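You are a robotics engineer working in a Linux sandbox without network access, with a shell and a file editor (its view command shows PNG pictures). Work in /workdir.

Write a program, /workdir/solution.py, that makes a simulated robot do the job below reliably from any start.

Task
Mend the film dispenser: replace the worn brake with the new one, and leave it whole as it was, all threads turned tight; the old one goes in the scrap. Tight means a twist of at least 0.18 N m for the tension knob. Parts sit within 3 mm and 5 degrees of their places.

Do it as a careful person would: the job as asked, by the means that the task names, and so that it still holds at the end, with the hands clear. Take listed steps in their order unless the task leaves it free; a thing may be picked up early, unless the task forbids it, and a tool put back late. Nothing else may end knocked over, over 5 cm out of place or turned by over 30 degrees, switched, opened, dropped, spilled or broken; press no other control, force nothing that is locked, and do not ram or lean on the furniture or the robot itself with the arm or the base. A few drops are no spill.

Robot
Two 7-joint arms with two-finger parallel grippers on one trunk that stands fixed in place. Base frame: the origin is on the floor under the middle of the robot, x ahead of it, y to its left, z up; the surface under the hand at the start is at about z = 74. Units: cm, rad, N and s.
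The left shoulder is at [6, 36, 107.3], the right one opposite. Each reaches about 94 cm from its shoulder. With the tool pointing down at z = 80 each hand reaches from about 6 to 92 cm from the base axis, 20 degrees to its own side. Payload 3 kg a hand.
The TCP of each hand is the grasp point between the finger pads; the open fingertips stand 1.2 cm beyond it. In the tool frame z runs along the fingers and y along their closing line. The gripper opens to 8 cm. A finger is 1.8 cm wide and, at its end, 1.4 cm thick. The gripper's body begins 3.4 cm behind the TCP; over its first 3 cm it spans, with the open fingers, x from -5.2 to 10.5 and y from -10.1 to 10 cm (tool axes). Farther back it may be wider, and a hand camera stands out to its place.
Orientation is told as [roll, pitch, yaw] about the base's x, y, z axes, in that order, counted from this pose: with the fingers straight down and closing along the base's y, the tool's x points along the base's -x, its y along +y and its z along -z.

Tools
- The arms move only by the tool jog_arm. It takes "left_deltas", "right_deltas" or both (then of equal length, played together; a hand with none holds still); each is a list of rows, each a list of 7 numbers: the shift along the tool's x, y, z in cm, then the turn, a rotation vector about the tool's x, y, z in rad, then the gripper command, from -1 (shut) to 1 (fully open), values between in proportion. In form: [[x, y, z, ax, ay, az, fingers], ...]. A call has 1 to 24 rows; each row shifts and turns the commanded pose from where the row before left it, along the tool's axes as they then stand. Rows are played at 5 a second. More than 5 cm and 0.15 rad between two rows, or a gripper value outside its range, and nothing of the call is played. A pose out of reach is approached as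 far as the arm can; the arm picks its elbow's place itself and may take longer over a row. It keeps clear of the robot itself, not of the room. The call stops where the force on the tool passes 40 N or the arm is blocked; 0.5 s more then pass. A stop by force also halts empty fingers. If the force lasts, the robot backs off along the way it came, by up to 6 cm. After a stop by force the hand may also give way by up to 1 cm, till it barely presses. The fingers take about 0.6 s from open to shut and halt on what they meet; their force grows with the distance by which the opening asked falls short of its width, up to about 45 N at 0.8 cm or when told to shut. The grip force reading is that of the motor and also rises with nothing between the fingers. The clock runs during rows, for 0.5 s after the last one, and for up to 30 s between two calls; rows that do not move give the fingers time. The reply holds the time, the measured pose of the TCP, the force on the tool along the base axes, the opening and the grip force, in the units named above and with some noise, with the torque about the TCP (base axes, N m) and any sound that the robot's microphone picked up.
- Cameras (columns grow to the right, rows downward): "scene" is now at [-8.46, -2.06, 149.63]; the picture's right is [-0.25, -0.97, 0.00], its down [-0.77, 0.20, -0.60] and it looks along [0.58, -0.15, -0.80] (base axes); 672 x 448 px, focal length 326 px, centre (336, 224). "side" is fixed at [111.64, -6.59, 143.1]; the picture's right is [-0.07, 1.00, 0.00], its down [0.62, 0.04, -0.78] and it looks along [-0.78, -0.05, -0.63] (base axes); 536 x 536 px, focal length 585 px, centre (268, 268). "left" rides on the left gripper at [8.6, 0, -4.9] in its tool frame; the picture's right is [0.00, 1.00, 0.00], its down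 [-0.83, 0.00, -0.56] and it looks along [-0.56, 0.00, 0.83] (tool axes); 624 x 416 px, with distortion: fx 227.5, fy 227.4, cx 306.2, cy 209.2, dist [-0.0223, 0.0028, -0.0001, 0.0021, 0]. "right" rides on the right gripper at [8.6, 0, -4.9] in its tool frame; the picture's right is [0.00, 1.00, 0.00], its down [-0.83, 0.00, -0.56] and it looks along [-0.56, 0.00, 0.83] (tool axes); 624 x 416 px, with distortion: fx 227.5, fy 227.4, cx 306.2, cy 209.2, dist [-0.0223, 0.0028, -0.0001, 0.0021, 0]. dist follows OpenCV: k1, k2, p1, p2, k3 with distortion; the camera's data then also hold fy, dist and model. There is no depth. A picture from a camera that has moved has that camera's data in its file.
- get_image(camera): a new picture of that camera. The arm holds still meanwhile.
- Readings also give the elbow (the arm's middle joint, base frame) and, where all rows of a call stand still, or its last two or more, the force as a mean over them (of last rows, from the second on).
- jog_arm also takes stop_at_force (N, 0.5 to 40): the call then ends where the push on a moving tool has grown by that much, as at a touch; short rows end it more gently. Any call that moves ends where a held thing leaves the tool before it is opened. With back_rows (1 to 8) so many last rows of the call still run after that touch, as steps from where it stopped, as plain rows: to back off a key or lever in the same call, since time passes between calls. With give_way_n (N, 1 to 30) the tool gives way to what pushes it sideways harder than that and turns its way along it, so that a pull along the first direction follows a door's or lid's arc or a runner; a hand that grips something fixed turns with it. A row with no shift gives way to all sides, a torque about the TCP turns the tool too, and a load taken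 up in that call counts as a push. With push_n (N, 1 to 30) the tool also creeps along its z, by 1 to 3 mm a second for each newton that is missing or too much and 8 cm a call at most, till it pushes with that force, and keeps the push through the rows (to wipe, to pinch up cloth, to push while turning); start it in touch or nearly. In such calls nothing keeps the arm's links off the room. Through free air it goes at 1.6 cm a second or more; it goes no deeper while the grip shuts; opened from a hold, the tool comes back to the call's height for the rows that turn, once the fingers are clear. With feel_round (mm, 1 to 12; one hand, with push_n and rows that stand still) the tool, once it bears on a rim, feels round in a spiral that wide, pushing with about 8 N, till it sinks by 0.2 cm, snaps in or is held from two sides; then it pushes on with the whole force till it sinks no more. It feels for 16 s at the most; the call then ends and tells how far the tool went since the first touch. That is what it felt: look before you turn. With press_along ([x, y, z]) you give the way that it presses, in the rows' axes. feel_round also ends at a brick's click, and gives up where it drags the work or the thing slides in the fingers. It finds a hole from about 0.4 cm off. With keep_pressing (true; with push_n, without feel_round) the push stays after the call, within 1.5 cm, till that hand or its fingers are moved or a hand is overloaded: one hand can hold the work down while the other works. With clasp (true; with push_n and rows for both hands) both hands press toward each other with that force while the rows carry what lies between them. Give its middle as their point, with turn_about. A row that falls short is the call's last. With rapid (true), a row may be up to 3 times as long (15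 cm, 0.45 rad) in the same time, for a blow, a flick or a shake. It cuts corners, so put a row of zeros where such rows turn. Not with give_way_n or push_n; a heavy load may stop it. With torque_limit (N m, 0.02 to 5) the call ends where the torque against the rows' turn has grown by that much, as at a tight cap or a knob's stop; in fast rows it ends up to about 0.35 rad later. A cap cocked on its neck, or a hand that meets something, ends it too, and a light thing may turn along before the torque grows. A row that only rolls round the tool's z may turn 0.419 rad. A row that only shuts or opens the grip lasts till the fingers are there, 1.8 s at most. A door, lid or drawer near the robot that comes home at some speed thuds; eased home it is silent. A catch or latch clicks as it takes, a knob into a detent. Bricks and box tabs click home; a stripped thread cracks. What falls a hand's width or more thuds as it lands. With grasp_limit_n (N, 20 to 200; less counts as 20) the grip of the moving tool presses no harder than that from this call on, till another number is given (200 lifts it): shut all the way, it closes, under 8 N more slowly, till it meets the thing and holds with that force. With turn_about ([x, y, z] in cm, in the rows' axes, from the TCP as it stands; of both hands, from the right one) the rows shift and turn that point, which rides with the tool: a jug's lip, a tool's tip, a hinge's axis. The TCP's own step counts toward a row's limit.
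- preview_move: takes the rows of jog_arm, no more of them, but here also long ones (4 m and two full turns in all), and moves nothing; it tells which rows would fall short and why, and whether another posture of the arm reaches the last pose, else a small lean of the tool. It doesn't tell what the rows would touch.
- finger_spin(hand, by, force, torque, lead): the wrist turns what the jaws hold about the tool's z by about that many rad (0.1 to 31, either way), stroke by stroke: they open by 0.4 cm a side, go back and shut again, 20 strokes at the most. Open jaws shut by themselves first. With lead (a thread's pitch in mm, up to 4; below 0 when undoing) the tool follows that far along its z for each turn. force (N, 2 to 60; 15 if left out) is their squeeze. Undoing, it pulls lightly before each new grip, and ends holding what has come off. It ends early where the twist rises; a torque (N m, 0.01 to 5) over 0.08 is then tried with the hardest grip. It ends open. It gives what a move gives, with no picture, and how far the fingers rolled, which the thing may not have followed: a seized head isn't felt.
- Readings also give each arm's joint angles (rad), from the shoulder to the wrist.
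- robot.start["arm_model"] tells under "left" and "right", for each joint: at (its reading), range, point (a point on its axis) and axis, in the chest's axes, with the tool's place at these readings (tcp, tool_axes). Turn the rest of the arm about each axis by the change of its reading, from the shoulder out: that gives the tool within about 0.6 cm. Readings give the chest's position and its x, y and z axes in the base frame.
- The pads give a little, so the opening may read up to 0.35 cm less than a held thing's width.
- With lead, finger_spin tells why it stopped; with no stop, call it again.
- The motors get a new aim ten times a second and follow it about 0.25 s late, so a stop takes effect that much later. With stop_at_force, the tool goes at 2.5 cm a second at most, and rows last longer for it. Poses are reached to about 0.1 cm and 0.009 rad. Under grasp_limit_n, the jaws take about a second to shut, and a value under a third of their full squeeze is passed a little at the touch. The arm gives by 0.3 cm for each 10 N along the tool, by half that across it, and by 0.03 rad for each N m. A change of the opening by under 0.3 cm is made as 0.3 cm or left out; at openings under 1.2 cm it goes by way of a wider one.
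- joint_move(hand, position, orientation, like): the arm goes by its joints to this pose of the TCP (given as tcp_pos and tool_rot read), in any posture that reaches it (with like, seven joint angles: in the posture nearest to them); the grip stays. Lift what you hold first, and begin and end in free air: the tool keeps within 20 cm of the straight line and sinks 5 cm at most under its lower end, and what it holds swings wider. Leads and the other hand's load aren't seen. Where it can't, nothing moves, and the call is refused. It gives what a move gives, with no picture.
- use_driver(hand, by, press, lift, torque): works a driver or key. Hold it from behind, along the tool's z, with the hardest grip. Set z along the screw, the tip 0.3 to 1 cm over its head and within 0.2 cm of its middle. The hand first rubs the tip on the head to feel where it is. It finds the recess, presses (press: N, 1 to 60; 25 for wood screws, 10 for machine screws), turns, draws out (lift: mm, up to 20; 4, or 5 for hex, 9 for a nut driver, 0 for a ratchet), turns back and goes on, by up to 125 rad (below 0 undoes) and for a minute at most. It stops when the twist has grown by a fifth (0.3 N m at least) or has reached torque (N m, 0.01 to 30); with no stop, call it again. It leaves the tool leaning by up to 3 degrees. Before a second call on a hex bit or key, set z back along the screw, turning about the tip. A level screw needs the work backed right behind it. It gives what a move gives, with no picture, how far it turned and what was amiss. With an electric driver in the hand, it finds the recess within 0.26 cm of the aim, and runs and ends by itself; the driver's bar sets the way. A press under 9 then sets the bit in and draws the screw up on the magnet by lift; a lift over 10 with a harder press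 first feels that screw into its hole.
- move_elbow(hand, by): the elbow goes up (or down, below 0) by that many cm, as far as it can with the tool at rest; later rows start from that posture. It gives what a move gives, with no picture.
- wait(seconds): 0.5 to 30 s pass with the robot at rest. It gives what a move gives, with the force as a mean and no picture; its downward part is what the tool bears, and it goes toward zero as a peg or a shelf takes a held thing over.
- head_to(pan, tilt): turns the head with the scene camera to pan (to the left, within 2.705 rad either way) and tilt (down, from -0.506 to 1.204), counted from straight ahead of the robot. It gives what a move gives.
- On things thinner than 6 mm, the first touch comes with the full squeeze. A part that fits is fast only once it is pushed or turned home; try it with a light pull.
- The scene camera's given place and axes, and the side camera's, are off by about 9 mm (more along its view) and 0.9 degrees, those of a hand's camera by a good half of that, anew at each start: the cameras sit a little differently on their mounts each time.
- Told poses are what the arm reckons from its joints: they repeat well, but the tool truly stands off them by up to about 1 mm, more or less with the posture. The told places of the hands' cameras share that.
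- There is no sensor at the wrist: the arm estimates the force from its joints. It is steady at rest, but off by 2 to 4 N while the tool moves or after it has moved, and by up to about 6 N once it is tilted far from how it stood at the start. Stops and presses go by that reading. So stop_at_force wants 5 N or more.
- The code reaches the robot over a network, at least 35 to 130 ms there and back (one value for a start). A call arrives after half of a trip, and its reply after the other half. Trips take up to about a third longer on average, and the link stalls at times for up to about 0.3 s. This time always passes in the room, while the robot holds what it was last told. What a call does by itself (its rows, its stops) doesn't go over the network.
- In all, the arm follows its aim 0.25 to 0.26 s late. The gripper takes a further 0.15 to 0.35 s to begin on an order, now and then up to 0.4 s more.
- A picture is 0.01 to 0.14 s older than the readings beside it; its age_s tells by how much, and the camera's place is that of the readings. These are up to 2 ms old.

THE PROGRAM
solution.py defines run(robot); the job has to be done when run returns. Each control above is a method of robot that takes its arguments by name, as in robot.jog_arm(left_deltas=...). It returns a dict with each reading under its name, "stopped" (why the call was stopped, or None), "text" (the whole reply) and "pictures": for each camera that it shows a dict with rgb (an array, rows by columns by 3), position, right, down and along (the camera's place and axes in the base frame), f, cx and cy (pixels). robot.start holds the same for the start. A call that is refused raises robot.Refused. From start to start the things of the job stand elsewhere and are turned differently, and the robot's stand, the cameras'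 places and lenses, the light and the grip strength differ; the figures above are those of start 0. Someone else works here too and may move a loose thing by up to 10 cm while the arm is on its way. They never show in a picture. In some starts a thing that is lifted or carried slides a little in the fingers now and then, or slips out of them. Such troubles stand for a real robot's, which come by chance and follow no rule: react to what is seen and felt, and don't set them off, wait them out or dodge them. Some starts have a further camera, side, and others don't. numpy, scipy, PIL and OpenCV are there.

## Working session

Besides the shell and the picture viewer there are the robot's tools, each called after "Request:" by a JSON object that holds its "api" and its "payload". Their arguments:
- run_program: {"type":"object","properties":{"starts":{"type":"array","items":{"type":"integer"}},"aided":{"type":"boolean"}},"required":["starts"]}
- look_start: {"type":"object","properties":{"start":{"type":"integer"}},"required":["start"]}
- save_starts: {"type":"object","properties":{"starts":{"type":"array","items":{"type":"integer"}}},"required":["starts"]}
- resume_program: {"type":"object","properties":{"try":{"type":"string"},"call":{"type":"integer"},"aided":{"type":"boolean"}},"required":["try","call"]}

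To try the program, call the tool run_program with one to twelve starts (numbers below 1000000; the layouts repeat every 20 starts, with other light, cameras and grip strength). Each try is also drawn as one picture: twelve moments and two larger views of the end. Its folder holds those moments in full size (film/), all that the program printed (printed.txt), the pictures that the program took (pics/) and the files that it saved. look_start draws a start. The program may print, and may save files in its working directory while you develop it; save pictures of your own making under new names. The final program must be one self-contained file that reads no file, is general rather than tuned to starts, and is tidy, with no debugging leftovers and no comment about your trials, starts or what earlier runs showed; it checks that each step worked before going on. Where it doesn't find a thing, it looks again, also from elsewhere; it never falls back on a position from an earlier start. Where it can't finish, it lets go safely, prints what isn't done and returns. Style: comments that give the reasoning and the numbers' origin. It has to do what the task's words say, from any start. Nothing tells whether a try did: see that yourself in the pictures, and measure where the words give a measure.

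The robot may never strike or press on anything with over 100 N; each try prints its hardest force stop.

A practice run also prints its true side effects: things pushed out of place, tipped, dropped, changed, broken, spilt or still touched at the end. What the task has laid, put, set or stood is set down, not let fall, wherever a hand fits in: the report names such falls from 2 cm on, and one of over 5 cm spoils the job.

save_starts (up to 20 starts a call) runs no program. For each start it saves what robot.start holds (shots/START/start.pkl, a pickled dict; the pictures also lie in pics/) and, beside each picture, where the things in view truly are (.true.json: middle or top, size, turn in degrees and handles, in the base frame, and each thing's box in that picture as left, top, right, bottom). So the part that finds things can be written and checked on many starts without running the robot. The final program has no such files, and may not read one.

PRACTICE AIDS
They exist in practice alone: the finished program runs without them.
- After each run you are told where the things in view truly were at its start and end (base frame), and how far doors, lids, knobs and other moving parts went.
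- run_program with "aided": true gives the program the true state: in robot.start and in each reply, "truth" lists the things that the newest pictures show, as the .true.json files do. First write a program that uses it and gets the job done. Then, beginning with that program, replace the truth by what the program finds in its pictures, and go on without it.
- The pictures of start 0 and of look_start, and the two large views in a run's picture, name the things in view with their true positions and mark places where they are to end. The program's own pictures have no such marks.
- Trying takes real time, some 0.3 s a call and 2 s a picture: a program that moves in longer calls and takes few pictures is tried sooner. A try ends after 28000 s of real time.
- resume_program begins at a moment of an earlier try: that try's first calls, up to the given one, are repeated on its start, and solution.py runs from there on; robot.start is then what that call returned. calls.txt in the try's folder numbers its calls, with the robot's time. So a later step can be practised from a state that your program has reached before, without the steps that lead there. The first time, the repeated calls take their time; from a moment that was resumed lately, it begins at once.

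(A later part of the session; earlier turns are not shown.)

Request:
{"api": "run_program", "payload": {"starts": [1000,1001,1002,1003,1004,1005,1006,1007,1008,1009], "aided": false}}

```text
start 1000: the program ran to its end; ended at 413 s after 230 calls; force stops 0; side effects: none; picture: runs/024_start1000/film.png
truly, at the start (base frame, cm): film dispenser stand middle [44.2, -11.5, 81.7], turned -90.0 degrees; new brake middle [33.1, -25.8, 75.6], turned -121.0 degrees; narrow film roll middle [44.2, -11.5, 81.8], turned -90.0 degrees; top hub middle [44.2, -11.5, 86.4], turned -90.0 degrees; tension knob middle [44.2, -11.5, 89.2], turned -90.0 degrees; worn brake middle [44.2, -11.5, 77.2], turned -90.0 degrees; scrap top [48.0, 2.8, 74.4], turned 90.0 degrees; caster wheel middle [53.4, 17.5, 81.7], turned to 0.0 degrees (shut 0.0, open 360.0); caster wheel middle [53.4, 24.5, 81.7], turned to 0.0 degrees (shut 0.0, open 360.0); caster wheel middle [45.4, 17.5, 81.7], turned to -0.0 degrees (shut 0.0, open 360.0); brake caster middle [53.2, 17.5, 78.4], turned 0.0 degrees; caster wheel middle [45.4, 24.5, 81.7], turned to -0.0 degrees (shut 0.0, open 360.0); screw tin middle [44.5, -41.5, 75.0], turned -100.0 degrees; doorstop middle [34.0, -41.5, 75.1], turned 175.0 degrees; brake caster middle [53.2, 24.5, 78.4], turned 0.0 degrees; plain caster middle [44.2, 17.5, 78.4], turned 0.0 degrees
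truly, at the end (base frame, cm): film dispenser stand middle [44.0, -11.9, 81.7], turned -95.0 degrees; new brake middle [44.0, -12.0, 77.2], turned 23.0 degrees; narrow film roll middle [44.0, -12.0, 81.8], turned -110.0 degrees; top hub middle [44.0, -11.9, 86.4], turned -109.0 degrees; tension knob middle [44.0, -11.9, 89.2], turned -10.0 degrees; worn brake middle [49.0, 2.7, 76.0], turned -43.0 degrees; scrap top [48.0, 2.8, 74.4], turned 90.0 degrees; scrap tray middle [48.0, 2.8, 75.4], turned -90.0 degrees; caster wheel middle [45.4, 17.5, 81.7], turned to -0.0 degrees (shut 0.0, open 360.0); caster wheel middle [53.4, 17.5, 81.7], turned to 0.0 degrees (shut 0.0, open 360.0); plain caster middle [44.2, 17.5, 78.4], turned 0.0 degrees; brake caster middle [53.2, 17.5, 78.4], turned 0.0 degrees; caster wheel middle [45.4, 24.5, 81.7], turned to -0.0 degrees (shut 0.0, open 360.0); caster wheel middle [53.4, 24.5, 81.7], turned to 0.0 degrees (shut 0.0, open 360.0); caster block middle [48.0, 21.0, 75.7], turned -90.0 degrees; plain caster middle [44.2, 24.5, 78.4], turned 0.0 degrees
truly, parts that move: caster wheel turns from 0 (shut) to 360 (open) degrees: 0 at the start, 0 to 0 on the way, 0 at the end; caster wheel turns from 0 (shut) to 360 (open) degrees: 0 at the start, 0 to 0 on the way, 0 at the end; caster wheel turns from 0 (shut) to 360 (open) degrees: -0 at the start, -0 to -0 on the way, -0 at the end; caster wheel turns from 0 (shut) to 360 (open) degrees: -0 at the start, -0 to -0 on the way, -0 at the end; red parts box inner wall turns from 90 (shut) to 0 (open) degrees: -0 at the start, -0 to -0 on the way, -0 at the end; caster wheel turns from 0 (shut) to 360 (open) degrees: -0 at the start, -0 to -0 on the way, -0 at the end; red parts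 box wall top turns from 90 (shut) to 0 (open) degrees: -0 at the start, -0 to -0 on the way, -0 at the end; red parts box right front ear turns from 90 (shut) to 0 (open) degrees: -0 at the start, -0 to -0 on the way, -0 at the end
The dispenser is mended.

start 1001: the program ran to its end; ended at 426 s after 227 calls; force stops 0; side effects: none; picture: runs/024_start1001/film.png
truly, at the start (base frame, cm): film dispenser stand middle [40.8, -3.6, 81.7], turned -93.0 degrees; new brake middle [54.4, -3.3, 75.6], turned -11.0 degrees; narrow film roll middle [40.8, -3.6, 81.8], turned -93.0 degrees; top hub middle [40.8, -3.6, 86.4], turned -93.0 degrees; tension knob middle [40.8, -3.6, 89.2], turned -93.0 degrees; worn brake middle [40.8, -3.6, 77.2], turned -93.0 degrees; scrap top [48.0, 12.8, 74.4], turned 90.0 degrees; caster wheel middle [53.4, 27.5, 81.7], turned to 0.0 degrees (shut 0.0, open 360.0); hook pack middle [54.5, -31.5, 75.0], turned -92.0 degrees; caster wheel middle [45.4, 27.5, 81.7], turned to -0.0 degrees (shut 0.0, open 360.0); screw tin middle [44.5, -31.5, 75.0], turned -100.0 degrees; caster wheel middle [53.4, 34.5, 81.7], turned to 0.0 degrees (shut 0.0, open 360.0); dispenser leaflet middle [76.1, -7.7, 87.3], turned -71.0 degrees; caster wheel middle [45.4, 34.5, 81.7], turned to -0.0 degrees (shut 0.0, open 360.0); brake caster middle [53.2, 27.5, 78.4], turned 0.0 degrees; pin pack middle [51.5, -39.2, 75.0], turned -84.0 degrees
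truly, at the end (base frame, cm): film dispenser stand middle [40.8, -3.9, 81.7], turned -102.0 degrees; new brake middle [40.8, -4.0, 77.2], turned 148.0 degrees; narrow film roll middle [40.7, -4.0, 81.8], turned -102.0 degrees; top hub middle [40.7, -3.9, 86.4], turned -102.0 degrees; tension knob middle [40.8, -3.9, 89.2], turned 164.0 degrees; worn brake middle [48.0, 12.7, 76.0], turned -64.0 degrees; scrap top [48.0, 12.8, 74.4], turned 90.0 degrees; scrap tray middle [48.0, 12.8, 75.4], turned -90.0 degrees; caster wheel middle [45.4, 27.5, 81.7], turned to -0.0 degrees (shut 0.0, open 360.0); caster wheel middle [53.4, 27.5, 81.7], turned to 0.0 degrees (shut 0.0, open 360.0); plain caster middle [44.3, 27.5, 78.4], turned 0.0 degrees; brake caster middle [53.2, 27.5, 78.4], turned 0.0 degrees; caster wheel middle [45.4, 34.5, 81.7], turned to -0.0 degrees (shut 0.0, open 360.0); caster wheel middle [53.4, 34.5, 81.7], turned to 0.0 degrees (shut 0.0, open 360.0); caster block middle [48.0, 31.0, 75.7], turned -90.0 degrees; plain caster middle [44.3, 34.5, 78.4], turned 0.0 degrees
truly, parts that move: caster wheel turns from 0 (shut) to 360 (open) degrees: 0 at the start, 0 to 0 on the way, 0 at the end; caster wheel turns from 0 (shut) to 360 (open) degrees: -0 at the start, -0 to -0 on the way, -0 at the end; caster wheel turns from 0 (shut) to 360 (open) degrees: 0 at the start, 0 to 0 on the way, 0 at the end; caster wheel turns from 0 (shut) to 360 (open) degrees: -0 at the start, -0 to -0 on the way, -0 at the end; red parts box inner wall turns from 90 (shut) to 0 (open) degrees: -0 at the start, -0 to -0 on the way, -0 at the end; red parts box wall top turns from 90 (shut) to 0 (open) degrees: -0 at the start, -0 to -0 on the way, -0 at the end;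 red parts box right front ear turns from 90 (shut) to 0 (open) degrees: -0 at the start, -0 to -0 on the way, -0 at the end; red parts box front wall turns from 90 (shut) to 0 (open) degrees: -0 at the start, -0 to -0 on the way, -0 at the end
The dispenser is mended.

start 1002: the program ran to its end; ended at 403 s after 220 calls; force stops 0; side effects: none; picture: runs/024_start1002/film.png
truly, at the start (base frame, cm): film dispenser stand middle [46.9, -4.3, 81.7], turned -90.0 degrees; new brake middle [34.1, -8.8, 75.6], turned 133.0 degrees; narrow film roll middle [46.9, -4.3, 81.8], turned -90.0 degrees; top hub middle [46.9, -4.3, 86.4], turned -90.0 degrees; tension knob middle [46.9, -4.3, 89.2], turned -90.0 degrees; worn brake middle [46.9, -4.3, 77.2], turned -90.0 degrees; scrap top [48.0, 12.8, 74.4], turned 90.0 degrees; caster wheel middle [53.4, 27.5, 81.7], turned to 0.0 degrees (shut 0.0, open 360.0); dispenser leaflet middle [74.2, 5.4, 87.3], turned -89.0 degrees; caster wheel middle [53.4, 34.5, 81.7], turned to 0.0 degrees (shut 0.0, open 360.0); brake caster middle [53.2, 27.5, 78.4], turned 0.0 degrees; caster wheel middle [45.4, 27.5, 81.7], turned to -0.0 degrees (shut 0.0, open 360.0); brake caster middle [53.2, 34.5, 78.4], turned 0.0 degrees; caster wheel middle [45.4, 34.5, 81.7], turned to -0.0 degrees (shut 0.0, open 360.0); plain caster middle [44.3, 27.5, 78.4], turned 0.0 degrees; scrap tray middle [48.0, 12.8, 75.4], turned -90.0 degrees
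truly, at the end (base frame, cm): film dispenser stand middle [47.1, -4.5, 81.7], turned -90.0 degrees; new brake middle [47.2, -4.5, 77.2], turned 153.0 degrees; narrow film roll middle [47.2, -4.4, 81.8], turned -89.0 degrees; top hub middle [47.2, -4.5, 86.4], turned -89.0 degrees; tension knob middle [47.1, -4.5, 89.2], turned -55.0 degrees; worn brake middle [48.4, 12.8, 76.0], turned 47.0 degrees; scrap top [48.0, 12.8, 74.4], turned 90.0 degrees; scrap tray middle [48.0, 12.8, 75.4], turned -90.0 degrees; caster wheel middle [45.4, 27.5, 81.7], turned to -0.0 degrees (shut 0.0, open 360.0); caster wheel middle [53.4, 27.5, 81.7], turned to 0.0 degrees (shut 0.0, open 360.0); plain caster middle [44.3, 27.5, 78.4], turned 0.0 degrees; brake caster middle [53.2, 27.5, 78.4], turned 0.0 degrees; caster wheel middle [45.4, 34.5, 81.7], turned to -0.0 degrees (shut 0.0, open 360.0); dispenser leaflet middle [74.2, 5.4, 87.3], turned -89.0 degrees; caster wheel middle [53.4, 34.5, 81.7], turned to 0.0 degrees (shut 0.0, open 360.0); caster block middle [48.0, 31.0, 75.7], turned -90.0 degrees
truly, parts that move: caster wheel turns from 0 (shut) to 360 (open) degrees: 0 at the start, 0 to 0 on the way, 0 at the end; caster wheel turns from 0 (shut) to 360 (open) degrees: 0 at the start, 0 to 0 on the way, 0 at the end; caster wheel turns from 0 (shut) to 360 (open) degrees: -0 at the start, -0 to -0 on the way, -0 at the end; caster wheel turns from 0 (shut) to 360 (open) degrees: -0 at the start, -0 to -0 on the way, -0 at the end; red parts box inner wall turns from 90 (shut) to 0 (open) degrees: -0 at the start, -0 to -0 on the way, -0 at the end; red parts box wall top turns from 90 (shut) to 0 (open) degrees: -0 at the start, -0 to -0 on the way, -0 at the end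; red parts box front wall turns from 90 (shut) to 0 (open) degrees: -0 at the start, -0 to -0 on the way, -0 at the end; red parts box right front ear turns from 90 (shut) to 0 (open) degrees: -0 at the start, -0 to -0 on the way, -0 at the end
The dispenser is mended.

start 1003: the program ran to its end; ended at 431 s after 248 calls; force stops 0; side effects: none; picture: runs/024_start1003/film.png
truly, at the start (base frame, cm): film dispenser stand middle [38.2, -17.1, 81.7], turned -104.0 degrees; new brake middle [51.9, -9.1, 75.6], turned -16.0 degrees; narrow film roll middle [38.2, -17.1, 81.8], turned -104.0 degrees; top hub middle [38.2, -17.1, 86.4], turned -104.0 degrees; tension knob middle [38.2, -17.1, 89.2], turned -104.0 degrees; worn brake middle [38.2, -17.1, 77.2], turned -104.0 degrees; scrap top [48.0, 7.8, 74.4], turned 90.0 degrees; caster wheel middle [53.4, 22.5, 81.7], turned to 0.0 degrees (shut 0.0, open 360.0); scrap tray middle [48.0, 7.8, 75.4], turned -90.0 degrees; caster wheel middle [45.4, 22.5, 81.7], turned to -0.0 degrees (shut 0.0, open 360.0); screw tin middle [44.5, -36.5, 75.0], turned -100.0 degrees; dispenser leaflet middle [79.5, 0.6, 87.3], turned -91.0 degrees; brake caster middle [53.2, 22.5, 78.4], turned 0.0 degrees; doorstop middle [34.0, -36.5, 75.1], turned 175.0 degrees; hook pack middle [54.5, -36.5, 75.0], turned -92.0 degrees; remote middle [36.5, -44.2, 74.9], turned -87.0 degrees
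truly, at the end (base frame, cm): film dispenser stand middle [37.8, -17.2, 81.7], turned -104.0 degrees; new brake middle [37.8, -17.3, 77.2], turned 23.0 degrees; narrow film roll middle [37.7, -17.3, 81.8], turned -104.0 degrees; top hub middle [37.8, -17.2, 86.4], turned -103.0 degrees; tension knob middle [37.8, -17.2, 89.2], turned 36.0 degrees; worn brake middle [47.8, 8.3, 76.0], turned 142.0 degrees; scrap top [48.0, 7.8, 74.4], turned 90.0 degrees; scrap tray middle [48.0, 7.8, 75.4], turned -90.0 degrees; caster wheel middle [45.4, 22.5, 81.7], turned to -0.0 degrees (shut 0.0, open 360.0); caster wheel middle [53.4, 22.5, 81.7], turned to 0.0 degrees (shut 0.0, open 360.0); plain caster middle [44.2, 22.5, 78.4], turned 0.0 degrees; brake caster middle [53.2, 22.5, 78.4], turned 0.0 degrees; caster wheel middle [45.4, 29.5, 81.7], turned to -0.0 degrees (shut 0.0, open 360.0); caster wheel middle [53.4, 29.5, 81.7], turned to 0.0 degrees (shut 0.0, open 360.0); caster block middle [48.0, 26.0, 75.7], turned -90.0 degrees; plain caster middle [44.2, 29.5, 78.4], turned 0.0 degrees
truly, parts that move: caster wheel turns from 0 (shut) to 360 (open) degrees: 0 at the start, 0 to 0 on the way, 0 at the end; caster wheel turns from 0 (shut) to 360 (open) degrees: -0 at the start, -0 to -0 on the way, -0 at the end; red parts box inner wall turns from 90 (shut) to 0 (open) degrees: -0 at the start, -0 to -0 on the way, -0 at the end; red parts box wall top turns from 90 (shut) to 0 (open) degrees: -0 at the start, -0 to -0 on the way, -0 at the end; red parts box front wall turns from 90 (shut) to 0 (open) degrees: -0 at the start, -0 to -0 on the way, -0 at the end; caster wheel turns from 0 (shut) to 360 (open) degrees: -0 at the start, -0 to -0 on the way,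 -0 at the end; red parts box left front ear turns from 90 (shut) to 0 (open) degrees: -0 at the start, -0 to -0 on the way, -0 at the end; caster wheel turns from 0 (shut) to 360 (open) degrees: -0 at the start, -0 to -0 on the way, -0 at the end
The dispenser is mended.

start 1004: the program ran to its end; ended at 417 s after 224 calls; force stops 0; side effects: none; picture: runs/024_start1004/film.png
truly, at the start (base frame, cm): film dispenser stand middle [57.4, -6.8, 81.7], turned -100.0 degrees; new brake middle [56.7, -20.2, 75.6], turned 128.0 degrees; narrow film roll middle [57.4, -6.8, 81.8], turned -100.0 degrees; top hub middle [57.4, -6.8, 86.4], turned -100.0 degrees; tension knob middle [57.4, -6.8, 89.2], turned -100.0 degrees; worn brake middle [57.4, -6.8, 77.2], turned -100.0 degrees; scrap top [58.0, 7.8, 74.4], turned 90.0 degrees; caster wheel middle [63.4, 22.5, 81.7], turned to 0.0 degrees (shut 0.0, open 360.0); caster wheel middle [55.4, 22.5, 81.7], turned to -0.0 degrees (shut 0.0, open 360.0); caster wheel middle [63.4, 29.5, 81.7], turned to 0.0 degrees (shut 0.0, open 360.0); doorstop middle [44.0, -36.5, 75.1], turned 175.0 degrees; screw tin middle [54.5, -36.5, 75.0], turned -100.0 degrees; brake caster middle [63.2, 22.5, 78.4], turned 0.0 degrees; caster wheel middle [55.4, 29.5, 81.7], turned to -0.0 degrees (shut 0.0, open 360.0); remote middle [46.5, -44.2, 74.9], turned -87.0 degrees; plain caster middle [54.2, 22.5, 78.4], turned 0.0 degrees
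truly, at the end (base frame, cm): film dispenser stand middle [57.2, -6.7, 81.7], turned -106.0 degrees; new brake middle [57.3, -6.7, 77.2], turned 104.0 degrees; narrow film roll middle [57.3, -6.6, 81.8], turned -99.0 degrees; top hub middle [57.2, -6.7, 86.4], turned -99.0 degrees; tension knob middle [57.2, -6.7, 89.2], turned -5.0 degrees; worn brake middle [57.2, 8.1, 76.0], turned -90.0 degrees; scrap top [58.0, 7.8, 74.4], turned 90.0 degrees; scrap tray middle [58.0, 7.8, 75.4], turned -90.0 degrees; caster wheel middle [55.4, 22.5, 81.7], turned to -0.0 degrees (shut 0.0, open 360.0); caster wheel middle [63.4, 22.5, 81.7], turned to 0.0 degrees (shut 0.0, open 360.0); plain caster middle [54.2, 22.5, 78.4], turned 0.0 degrees; brake caster middle [63.2, 22.5, 78.4], turned 0.0 degrees; caster wheel middle [55.4, 29.5, 81.7], turned to -0.0 degrees (shut 0.0, open 360.0); caster wheel middle [63.4, 29.5, 81.7], turned to 0.0 degrees (shut 0.0, open 360.0); caster block middle [58.0, 26.0, 75.7], turned -90.0 degrees; plain caster middle [54.2, 29.5, 78.4], turned 0.0 degrees
truly, parts that move: caster wheel turns from 0 (shut) to 360 (open) degrees: 0 at the start, 0 to 0 on the way, 0 at the end; caster wheel turns from 0 (shut) to 360 (open) degrees: -0 at the start, -0 to -0 on the way, -0 at the end; caster wheel turns from 0 (shut) to 360 (open) degrees: 0 at the start, 0 to 0 on the way, 0 at the end; caster wheel turns from 0 (shut) to 360 (open) degrees: -0 at the start, -0 to -0 on the way, -0 at the end; caster wheel turns from 0 (shut) to 360 (open) degrees: -0 at the start, -0 to -0 on the way, -0 at the end; red parts box inner wall turns from 90 (shut) to 0 (open) degrees: -0 at the start, -0 to -0 on the way, -0 at the end; red parts box wall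 top turns from 90 (shut) to 0 (open) degrees: -0 at the start, -0 to -0 on the way, -0 at the end; red parts box right front ear turns from 90 (shut) to 0 (open) degrees: -0 at the start, -0 to -0 on the way, -0 at the end
The dispenser is mended.

start 1005: the program ran to its end; ended at 432 s after 246 calls; force stops 0; side effects: none; picture: runs/024_start1005/film.png
truly, at the start (base frame, cm): film dispenser stand middle [34.9, 0.5, 81.7], turned -90.0 degrees; new brake middle [47.7, -12.7, 75.6], turned -134.0 degrees; narrow film roll middle [34.9, 0.5, 81.8], turned -90.0 degrees; top hub middle [34.9, 0.5, 86.4], turned -90.0 degrees; tension knob middle [34.9, 0.5, 89.2], turned -90.0 degrees; worn brake middle [34.9, 0.5, 77.2], turned -90.0 degrees; scrap top [52.0, 9.3, 74.4], turned -22.0 degrees; hook pack middle [54.5, -21.5, 75.0], turned -92.0 degrees; pin pack middle [51.5, -29.2, 75.0], turned -84.0 degrees; screw tin middle [44.5, -21.5, 75.0], turned -100.0 degrees; dispenser leaflet middle [75.4, 6.6, 87.3], turned -78.0 degrees; caster wheel middle [53.4, 37.5, 81.7], turned to 0.0 degrees (shut 0.0, open 360.0); remote middle [36.5, -29.2, 74.9], turned -87.0 degrees; red parts box inner wall middle [44.5, -38.1, 74.1], turned to -0.0 degrees (shut 90.0, open 0.0); doorstop middle [34.0, -21.5, 75.1], turned 175.0 degrees; red parts box wall top middle [44.5, -41.0, 74.1], turned to -0.0 degrees (shut 90.0, open 0.0)
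truly, at the end (base frame, cm): film dispenser stand middle [34.7, 0.2, 81.7], turned -102.0 degrees; new brake middle [34.7, 0.2, 77.2], turned -147.0 degrees; narrow film roll middle [34.8, 0.1, 81.8], turned -125.0 degrees; top hub middle [34.7, 0.1, 86.4], turned -124.0 degrees; tension knob middle [34.7, 0.2, 89.2], turned -168.0 degrees; worn brake middle [52.6, 8.9, 76.0], turned -115.0 degrees; scrap top [52.0, 9.3, 74.4], turned -22.0 degrees; scrap tray middle [52.0, 9.3, 75.4], turned 158.0 degrees; dispenser leaflet middle [75.4, 6.6, 87.3], turned -78.0 degrees; screw tin middle [44.5, -21.5, 75.0], turned -100.0 degrees; hook pack middle [54.5, -21.5, 75.0], turned -92.0 degrees; doorstop middle [34.0, -21.5, 75.1], turned 175.0 degrees; caster wheel middle [45.4, 37.5, 81.7], turned to -0.0 degrees (shut 0.0, open 360.0); caster wheel middle [53.4, 37.5, 81.7], turned to 0.0 degrees (shut 0.0, open 360.0); caster wheel middle [45.4, 44.5, 81.7], turned to -0.0 degrees (shut 0.0, open 360.0); plain caster middle [44.2, 37.5, 78.4], turned 0.0 degrees
truly, parts that move: caster wheel turns from 0 (shut) to 360 (open) degrees: 0 at the start, 0 to 0 on the way, -0 at the end; red parts box inner wall turns from 90 (shut) to 0 (open) degrees: -0 at the start, -0 to -0 on the way, -0 at the end; red parts box wall top turns from 90 (shut) to 0 (open) degrees: -0 at the start, -0 to -0 on the way, -0 at the end; caster wheel turns from 0 (shut) to 360 (open) degrees: -0 at the start, -0 to -0 on the way, -0 at the end; caster wheel turns from 0 (shut) to 360 (open) degrees: -0 at the start, -0 to -0 on the way, -0 at the end; caster wheel turns from 0 (shut) to 360 (open) degrees: 0 at the start, 0 to 0 on the way, 0 at the end; red parts box right front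 ear turns from 90 (shut) to 0 (open) degrees: -0 at the start, -0 to -0 on the way, -0 at the end; caster wheel turns from 0 (shut) to 360 (open) degrees: 0 at the start, 0 to 0 on the way, 0 at the end
The dispenser is mended.

start 1006: the program ran to its end; ended at 384 s after 216 calls; force stops 0; side effects: none; picture: runs/024_start1006/film.png
truly, at the start (base frame, cm): film dispenser stand middle [46.9, -1.4, 81.7], turned -93.0 degrees; new brake middle [40.0, -16.0, 75.6], turned 94.0 degrees; narrow film roll middle [46.9, -1.4, 81.8], turned -93.0 degrees; top hub middle [46.9, -1.4, 86.4], turned -93.0 degrees; tension knob middle [46.9, -1.4, 89.2], turned -93.0 degrees; worn brake middle [46.9, -1.4, 77.2], turned -93.0 degrees; scrap top [48.0, 17.8, 74.4], turned 90.0 degrees; hook pack middle [54.5, -26.5, 75.0], turned -92.0 degrees; pin pack middle [51.5, -34.2, 75.0], turned -84.0 degrees; screw tin middle [44.5, -26.5, 75.0], turned -100.0 degrees; caster wheel middle [45.4, 32.5, 81.7], turned to -0.0 degrees (shut 0.0, open 360.0); caster wheel middle [53.4, 32.5, 81.7], turned to 0.0 degrees (shut 0.0, open 360.0); brake caster middle [53.2, 32.5, 78.4], turned 0.0 degrees; scrap tray middle [48.0, 17.8, 75.4], turned -90.0 degrees; plain caster middle [44.2, 32.5, 78.4], turned 0.0 degrees; remote middle [36.5, -34.2, 74.9], turned -87.0 degrees
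truly, at the end (base frame, cm): film dispenser stand middle [46.9, -1.5, 81.7], turned -94.0 degrees; new brake middle [47.0, -1.6, 77.2], turned 93.0 degrees; narrow film roll middle [47.0, -1.5, 81.8], turned -109.0 degrees; top hub middle [46.9, -1.5, 86.4], turned -109.0 degrees; tension knob middle [46.9, -1.5, 89.2], turned -3.0 degrees; worn brake middle [48.9, 17.9, 76.0], turned -65.0 degrees; scrap top [48.0, 17.8, 74.4], turned 90.0 degrees; scrap tray middle [48.0, 17.8, 75.4], turned -90.0 degrees; caster wheel middle [45.4, 32.5, 81.7], turned to -0.0 degrees (shut 0.0, open 360.0); caster wheel middle [53.4, 32.5, 81.7], turned to 0.0 degrees (shut 0.0, open 360.0); plain caster middle [44.2, 32.5, 78.4], turned 0.0 degrees; brake caster middle [53.2, 32.5, 78.4], turned 0.0 degrees; dispenser leaflet middle [72.4, 8.3, 87.3], turned -101.0 degrees; caster wheel middle [45.4, 39.5, 81.7], turned to -0.0 degrees (shut 0.0, open 360.0); caster wheel middle [53.4, 39.5, 81.7], turned to 0.0 degrees (shut 0.0, open 360.0); caster block middle [48.0, 36.0, 75.7], turned -90.0 degrees
truly, parts that move: caster wheel turns from 0 (shut) to 360 (open) degrees: -0 at the start, -0 to -0 on the way, -0 at the end; caster wheel turns from 0 (shut) to 360 (open) degrees: 0 at the start, 0 to 0 on the way, 0 at the end; red parts box inner wall turns from 90 (shut) to 0 (open) degrees: -0 at the start, -0 to -0 on the way, -0 at the end; red parts box wall top turns from 90 (shut) to 0 (open) degrees: -0 at the start, -0 to -0 on the way, -0 at the end; red parts box left front ear turns from 90 (shut) to 0 (open) degrees: -0 at the start, -0 to -0 on the way, -0 at the end; red parts box front wall turns from 90 (shut) to 0 (open) degrees: -0 at the start, -0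 to -0 on the way, -0 at the end; caster wheel turns from 0 (shut) to 360 (open) degrees: -0 at the start, -0 to -0 on the way, -0 at the end; caster wheel turns from 0 (shut) to 360 (open) degrees: -0 at the start, -0 to -0 on the way, -0 at the end
The dispenser is mended.

start 1007: the program ran to its end; ended at 384 s after 218 calls; force stops 0; side effects: none; picture: runs/024_start1007/film.png
truly, at the start (base frame, cm): film dispenser stand middle [43.7, -2.4, 81.7], turned -83.0 degrees; new brake middle [58.0, -16.9, 75.6], turned -14.0 degrees; narrow film roll middle [43.7, -2.4, 81.8], turned -83.0 degrees; top hub middle [43.7, -2.4, 86.4], turned -83.0 degrees; tension knob middle [43.7, -2.4, 89.2], turned -83.0 degrees; worn brake middle [43.7, -2.4, 77.2], turned -83.0 degrees; scrap top [48.0, 12.8, 74.4], turned 90.0 degrees; caster wheel middle [53.4, 27.5, 81.7], turned to 0.0 degrees (shut 0.0, open 360.0); caster wheel middle [45.4, 27.5, 81.7], turned to -0.0 degrees (shut 0.0, open 360.0); brake caster middle [53.2, 27.5, 78.4], turned 0.0 degrees; caster wheel middle [53.4, 34.5, 81.7], turned to 0.0 degrees (shut 0.0, open 360.0); caster wheel middle [45.4, 34.5, 81.7], turned to -0.0 degrees (shut 0.0, open 360.0); plain caster middle [44.3, 27.5, 78.4], turned 0.0 degrees; scrap tray middle [48.0, 12.8, 75.4], turned -90.0 degrees; brake caster middle [53.2, 34.5, 78.4], turned 0.0 degrees; caster block middle [48.0, 31.0, 75.7], turned -90.0 degrees
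truly, at the end (base frame, cm): film dispenser stand middle [43.7, -2.8, 81.7], turned -84.0 degrees; new brake middle [43.7, -2.8, 77.2], turned -25.0 degrees; narrow film roll middle [43.7, -2.8, 81.8], turned -91.0 degrees; top hub middle [43.8, -2.8, 86.4], turned -91.0 degrees; tension knob middle [43.7, -2.8, 89.2], turned -73.0 degrees; worn brake middle [48.3, 12.8, 76.0], turned -58.0 degrees; scrap top [48.0, 12.8, 74.4], turned 90.0 degrees; scrap tray middle [48.0, 12.8, 75.4], turned -90.0 degrees; caster wheel middle [45.4, 27.5, 81.7], turned to -0.0 degrees (shut 0.0, open 360.0); caster wheel middle [53.4, 27.5, 81.7], turned to 0.0 degrees (shut 0.0, open 360.0); plain caster middle [44.3, 27.5, 78.4], turned 0.0 degrees; brake caster middle [53.2, 27.5, 78.4], turned 0.0 degrees; caster wheel middle [45.4, 34.5, 81.7], turned to -0.0 degrees (shut 0.0, open 360.0); caster wheel middle [53.4, 34.5, 81.7], turned to 0.0 degrees (shut 0.0, open 360.0); caster block middle [48.0, 31.0, 75.7], turned -90.0 degrees; plain caster middle [44.3, 34.5, 78.4], turned 0.0 degrees
truly, parts that move: caster wheel turns from 0 (shut) to 360 (open) degrees: 0 at the start, 0 to 0 on the way, 0 at the end; caster wheel turns from 0 (shut) to 360 (open) degrees: -0 at the start, -0 to -0 on the way, -0 at the end; caster wheel turns from 0 (shut) to 360 (open) degrees: 0 at the start, 0 to 0 on the way, 0 at the end; caster wheel turns from 0 (shut) to 360 (open) degrees: -0 at the start, -0 to -0 on the way, -0 at the end; caster wheel turns from 0 (shut) to 360 (open) degrees: -0 at the start, -0 to -0 on the way, -0 at the end; red parts box inner wall turns from 90 (shut) to 0 (open) degrees: -0 at the start, -0 to -0 on the way, -0 at the end; red parts box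 wall top turns from 90 (shut) to 0 (open) degrees: -0 at the start, -0 to -0 on the way, -0 at the end
The dispenser is mended.

start 1008: the program ran to its end; ended at 486 s after 290 calls; force stops 0; side effects: none; picture: runs/024_start1008/film.png
truly, at the start (base frame, cm): film dispenser stand middle [70.5, -1.4, 81.7], turned -91.0 degrees; new brake middle [76.3, -14.2, 75.6], turned 179.0 degrees; narrow film roll middle [70.5, -1.4, 81.8], turned -91.0 degrees; top hub middle [70.5, -1.4, 86.4], turned -91.0 degrees; tension knob middle [70.5, -1.4, 89.2], turned -91.0 degrees; worn brake middle [70.5, -1.4, 77.2], turned -91.0 degrees; scrap top [73.0, 17.8, 74.4], turned 90.0 degrees; remote middle [61.5, -34.2, 74.9], turned -87.0 degrees; doorstop middle [59.0, -26.5, 75.1], turned 175.0 degrees; screw tin middle [69.5, -26.5, 75.0], turned -100.0 degrees; caster wheel middle [70.4, 32.5, 81.7], turned to -0.0 degrees (shut 0.0, open 360.0); red parts box inner wall middle [69.5, -43.1, 74.1], turned to -0.0 degrees (shut 90.0, open 0.0); pin pack middle [76.5, -34.2, 75.0], turned -84.0 degrees; red parts box right front ear middle [56.7, -49.1, 74.1], turned to -0.0 degrees (shut 90.0, open 0.0); red parts box wall top middle [69.5, -46.0, 74.1], turned to -0.0 degrees (shut 90.0, open 0.0); end bumper middle [58.5, 36.5, 75.3], turned -90.0 degrees
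truly, at the end (base frame, cm): film dispenser stand middle [70.5, -1.4, 81.7], turned -98.0 degrees; new brake middle [70.5, -1.4, 77.2], turned 160.0 degrees; narrow film roll middle [70.6, -1.4, 81.8], turned -98.0 degrees; top hub middle [70.5, -1.4, 86.4], turned -98.0 degrees; tension knob middle [70.5, -1.4, 89.2], turned -19.0 degrees; worn brake middle [73.9, 17.9, 76.0], turned -55.0 degrees; scrap top [73.0, 17.8, 74.4], turned 90.0 degrees; scrap tray middle [73.0, 17.8, 75.4], turned -90.0 degrees; caster wheel middle [70.4, 32.5, 81.7], turned to -0.0 degrees (shut 0.0, open 360.0); plain caster middle [69.2, 32.5, 78.4], turned 0.0 degrees; caster wheel middle [78.4, 32.5, 81.7], turned to 0.0 degrees (shut 0.0, open 360.0); brake caster middle [78.2, 32.5, 78.4], turned 0.0 degrees; caster wheel middle [70.4, 39.5, 81.7], turned to -0.0 degrees (shut 0.0, open 360.0); end bumper middle [58.5, 36.5, 75.3], turned -90.0 degrees; plain caster middle [69.2, 39.5, 78.4], turned 0.0 degrees; caster block middle [73.0, 36.0, 75.7], turned -90.0 degrees
truly, parts that move: caster wheel turns from 0 (shut) to 360 (open) degrees: -0 at the start, -0 to -0 on the way, -0 at the end; red parts box inner wall turns from 90 (shut) to 0 (open) degrees: -0 at the start, -0 to -0 on the way, -0 at the end; red parts box right front ear turns from 90 (shut) to 0 (open) degrees: -0 at the start, -0 to -0 on the way, -0 at the end; red parts box wall top turns from 90 (shut) to 0 (open) degrees: -0 at the start, -0 to -0 on the way, -0 at the end; red parts box front wall turns from 90 (shut) to 0 (open) degrees: -0 at the start, -0 to -0 on the way, -0 at the end; caster wheel turns from 0 (shut) to 360 (open) degrees: 0 at the start, 0 to 0 on the way, 0 at the end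; caster wheel turns from 0 (shut) to 360 (open) degrees: -0 at the start, -0 to -0 on the way, -0 at the end; caster wheel turns from 0 (shut) to 360 (open) degrees: -0 at the start, -0 to -0 on the way, -0 at the end
Setback: the part slipped out of the fingers
Setback: the part slipped out of the fingers
The dispenser is mended.

start 1009: the program ran to its end; ended at 460 s after 277 calls; force stops 0; side effects: none; picture: runs/024_start1009/film.png
truly, at the start (base frame, cm): film dispenser stand middle [51.5, -2.8, 81.7], turned -111.0 degrees; new brake middle [34.6, -14.7, 75.6], turned -10.0 degrees; narrow film roll middle [51.5, -2.8, 81.8], turned -111.0 degrees; top hub middle [51.5, -2.8, 86.4], turned -111.0 degrees; tension knob middle [51.5, -2.8, 89.2], turned -111.0 degrees; worn brake middle [51.5, -2.8, 77.2], turned -111.0 degrees; scrap top [53.0, 12.8, 74.4], turned 90.0 degrees; caster wheel middle [58.4, 27.5, 81.7], turned to 0.0 degrees (shut 0.0, open 360.0); caster wheel middle [50.4, 27.5, 81.7], turned to -0.0 degrees (shut 0.0, open 360.0); caster wheel middle [58.4, 34.5, 81.7], turned to 0.0 degrees (shut 0.0, open 360.0); brake caster middle [58.2, 27.5, 78.4], turned 0.0 degrees; caster wheel middle [50.4, 34.5, 81.7], turned to -0.0 degrees (shut 0.0, open 360.0); brake caster middle [58.2, 34.5, 78.4], turned 0.0 degrees; screw tin middle [49.5, -31.5, 75.0], turned -100.0 degrees; plain caster middle [49.2, 27.5, 78.4], turned 0.0 degrees; scrap tray middle [53.0, 12.8, 75.4], turned -90.0 degrees
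truly, at the end (base frame, cm): film dispenser stand middle [51.4, -2.9, 81.7], turned -119.0 degrees; new brake middle [51.4, -2.9, 77.2], turned -1.0 degrees; narrow film roll middle [51.4, -2.8, 81.8], turned -139.0 degrees; top hub middle [51.5, -2.9, 86.4], turned -139.0 degrees; tension knob middle [51.4, -2.9, 89.2], turned -55.0 degrees; worn brake middle [52.8, 12.8, 76.0], turned -93.0 degrees; scrap top [53.0, 12.8, 74.4], turned 90.0 degrees; scrap tray middle [53.0, 12.8, 75.4], turned -90.0 degrees; caster wheel middle [50.4, 27.5, 81.7], turned to -0.0 degrees (shut 0.0, open 360.0); caster wheel middle [58.4, 27.5, 81.7], turned to 0.0 degrees (shut 0.0, open 360.0); plain caster middle [49.2, 27.5, 78.4], turned 0.0 degrees; brake caster middle [58.2, 27.5, 78.4], turned 0.0 degrees; caster wheel middle [50.4, 34.5, 81.7], turned to -0.0 degrees (shut 0.0, open 360.0); caster wheel middle [58.4, 34.5, 81.7], turned to 0.0 degrees (shut 0.0, open 360.0); caster block middle [53.0, 31.0, 75.7], turned -90.0 degrees; plain caster middle [49.2, 34.5, 78.4], turned 0.0 degrees
truly, parts that move: caster wheel turns from 0 (shut) to 360 (open) degrees: 0 at the start, 0 to 0 on the way, 0 at the end; caster wheel turns from 0 (shut) to 360 (open) degrees: -0 at the start, -0 to -0 on the way, -0 at the end; caster wheel turns from 0 (shut) to 360 (open) degrees: 0 at the start, 0 to 0 on the way, 0 at the end; caster wheel turns from 0 (shut) to 360 (open) degrees: -0 at the start, -0 to -0 on the way, -0 at the end; caster wheel turns from 0 (shut) to 360 (open) degrees: -0 at the start, -0 to -0 on the way, -0 at the end; red parts box inner wall turns from 90 (shut) to 0 (open) degrees: -0 at the start, -0 to -0 on the way, -0 at the end; red parts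 box wall top turns from 90 (shut) to 0 (open) degrees: -0 at the start, -0 to -0 on the way, -0 at the end; red parts box right front ear turns from 90 (shut) to 0 (open) degrees: -0 at the start, -0 to -0 on the way, -0 at the end
Setback: the new brake does not go onto the rod
Setback: the new brake does not go onto the rod
Setback: the part slipped out of the fingers
The dispenser is mended.
```

View /workdir/runs/024_start1009/film.png

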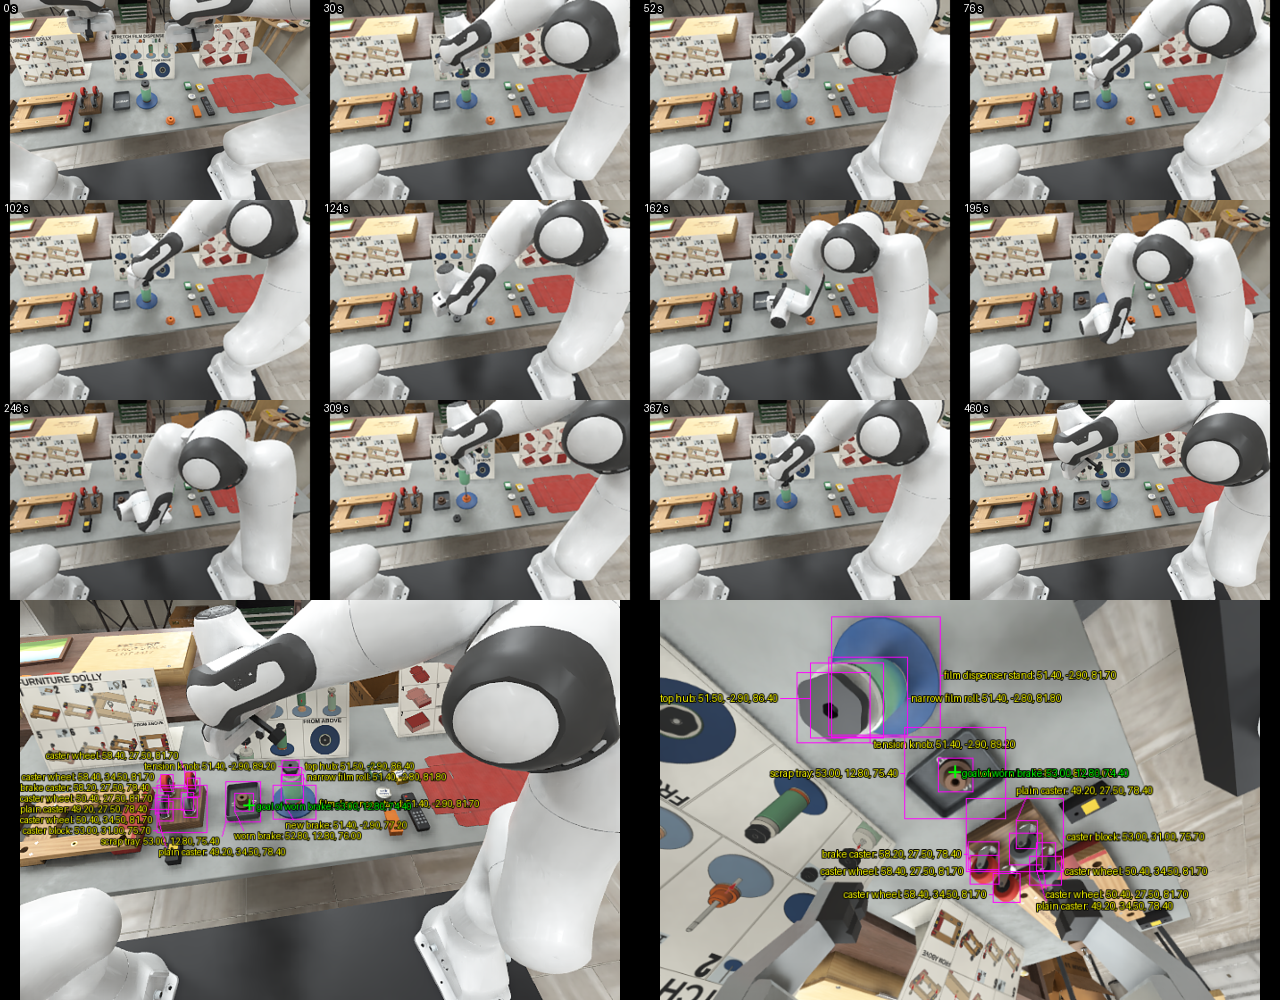

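```bash
cd /workdir && ls runs/024_start1009 && ls runs/024_start1009/pics | head -80 && cut -c1-170 runs/024_start1009/calls.txt | sed -n 95,215p
```

```text
calls.txt
film
film.png
pics
printed.txt
solution.py
000_left.json
000_left.png
000_right.json
000_right.png
000_scene.json
000_scene.png
000_side.json
000_side.png
002_scene.json
002_scene.png
005_right.json
005_right.png
008_right.json
008_right.png
012_right.json
012_right.png
015_right.json
015_right.png
018_right.json
018_right.png
022_right.json
022_right.png
025_right.json
025_right.png
030_right.json
030_right.png
091_right.json
091_right.png
094_right.json
094_right.png
110_right.json
110_right.png
113_right.json
113_right.png
126_right.json
126_right.png
135_right.json
135_right.png
139_right.json
139_right.png
147_right.json
147_right.png
158_right.json
158_right.png
163_right.json
163_right.png
166_right.json
166_right.png
170_right.json
170_right.png
180_right.json
180_right.png
191_right.json
191_right.png
195_right.json
195_right.png
199_right.json
199_right.png
203_right.json
203_right.png
211_right.json
211_right.png
221_right.json
221_right.png
225_right.json
225_right.png
235_right.json
235_right.png
244_right.json
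244_right.png
252_right.json
252_right.png
282_right.json
282_right.png
305_right.json
305_right.png
308_right.json
308_right.png
313_right.json
313_right.png
95 156.7 s jog_arm
96 162.2 s jog_arm
97 163.8 s jog_arm
98 165.4 s jog_arm
99 170.8 s jog_arm
100 173.4 s jog_arm
101 173.6 s preview_move
102 175.5 s jog_arm
103 176.7 s jog_arm
104 176.8 s get_image
105 177.0 s preview_move
106 178.1 s jog_arm
107 179.1 s jog_arm
108 183.3 s jog_arm
109 184.5 s jog_arm
110 185.9 s jog_arm
111 187.1 s jog_arm
112 187.1 s get_image
113 187.4 s preview_move
114 189.5 s jog_arm
115 190.3 s jog_arm
116 190.4 s get_image
117 191.8 s jog_arm
118 194.9 s jog_arm
119 196.8 s jog_arm
120 199.2 s jog_arm
121 199.3 s preview_move
122 202.5 s jog_arm
123 202.6 s get_image
124 204.2 s wait
125 204.5 s preview_move
126 206.5 s jog_arm
127 208.2 s jog_arm
128 212.5 s jog_arm
129 213.7 s jog_arm
130 215.1 s jog_arm
131 215.3 s preview_move
132 216.8 s jog_arm
133 216.9 s get_image
134 217.2 s preview_move
135 218.9 s jog_arm
136 219.7 s jog_arm
137 219.8 s get_image
138 220.0 s preview_move
139 223.0 s jog_arm
140 223.0 s get_image
141 223.9 s preview_move
142 226.2 s jog_arm
143 227.2 s jog_arm
144 227.2 s get_image
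145 228.6 s jog_arm
146 229.4 s jog_arm
147 230.2 s jog_arm
148 233.3 s jog_arm
149 235.0 s jog_arm
150 237.4 s jog_arm
151 237.5 s preview_move
152 240.5 s jog_arm
153 240.6 s get_image
154 242.2 s wait
155 242.5 s preview_move
156 244.7 s jog_arm
157 246.2 s jog_arm
158 250.4 s jog_arm
159 251.6 s jog_arm
160 252.9 s jog_arm
161 253.1 s preview_move
162 254.7 s jog_arm
163 255.0 s get_image
164 255.3 s preview_move
165 257.1 s jog_arm
166 257.9 s jog_arm
167 257.9 s get_image
168 258.2 s preview_move
169 261.2 s jog_arm
170 261.2 s get_image
171 262.0 s preview_move
172 264.2 s jog_arm
173 265.2 s jog_arm
174 265.3 s get_image
175 266.7 s jog_arm
176 269.9 s jog_arm
177 271.5 s jog_arm
178 274.1 s jog_arm
179 274.2 s preview_move
180 277.2 s jog_arm
181 277.3 s get_image
182 279.2 s jog_arm
183 280.0 s jog_arm
184 282.2 s jog_arm
185 286.7 s wait
186 288.7 s jog_arm
187 291.1 s jog_arm
188 291.4 s preview_move
189 293.1 s jog_arm
190 293.1 s get_image
191 293.4 s preview_move
192 294.9 s jog_arm
193 295.9 s jog_arm
194 296.0 s get_image
195 296.9 s jog_arm
196 297.6 s jog_arm
197 298.4 s jog_arm
198 301.6 s jog_arm
199 303.5 s jog_arm
200 305.9 s jog_arm
201 306.1 s preview_move
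202 308.8 s jog_arm
203 308.9 s get_image
204 309.9 s jog_arm
205 315.3 s jog_arm
206 318.1 s jog_arm
207 319.2 s jog_arm
208 320.6 s jog_arm
209 320.7 s preview_move
210 322.1 s jog_arm
211 323.3 s jog_arm
212 323.3 s get_image
213 324.9 s jog_arm
214 328.0 s jog_arm
215 329.7 s jog_arm
```

```bash
cd /workdir && grep get_image runs/024_start1009/calls.txt | awk '{print $1,$2}' | tr '\n' ';'; echo; ls runs/024_start1009/pics/*right.png | xargs -n1 basename | tr '\n' ' '; python3 - <<'E'
from PIL import Image
ims=[Image.open(f'runs/024_start1009/pics/{n}_right.png') for n in ('139','147','170','180','203','211')]
W,H=ims[0].size
m=Image.new('RGB',(W*2,H*3))
for i,im in enumerate(ims): m.paste(im,((i%2)*W,(i//2)*H))
m.save('v/m1009.png')
E
```

```text
2 3.3;5 5.0;8 7.4;11 8.7;14 10.7;17 13.0;20 14.4;23 16.0;27 31.6;74 124.4;77 126.8;90 152.1;93 154.4;104 176.8;112 187.1;116 190.4;123 202.6;133 216.9;137 219.8;140 223.0;144 227.2;153 240.6;163 255.0;167 257.9;170 261.2;174 265.3;181 277.3;190 293.1;194 296.0;203 308.9;212 323.3;219 335.5;246 396.6;268 449.6;271 452.7;275 456.5;
000_right.png 005_right.png 008_right.png 012_right.png 015_right.png 018_right.png 022_right.png 025_right.png 030_right.png 091_right.png 094_right.png 110_right.png 113_right.png 126_right.png 135_right.png 139_right.png 147_right.png 158_right.png 163_right.png 166_right.png 170_right.png 180_right.png 191_right.png 195_right.png 199_right.png 203_right.png 211_right.png 221_right.png 225_right.png 235_right.png 244_right.png 252_right.png 282_right.png 305_right.png 308_right.png 313_right.png 
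```

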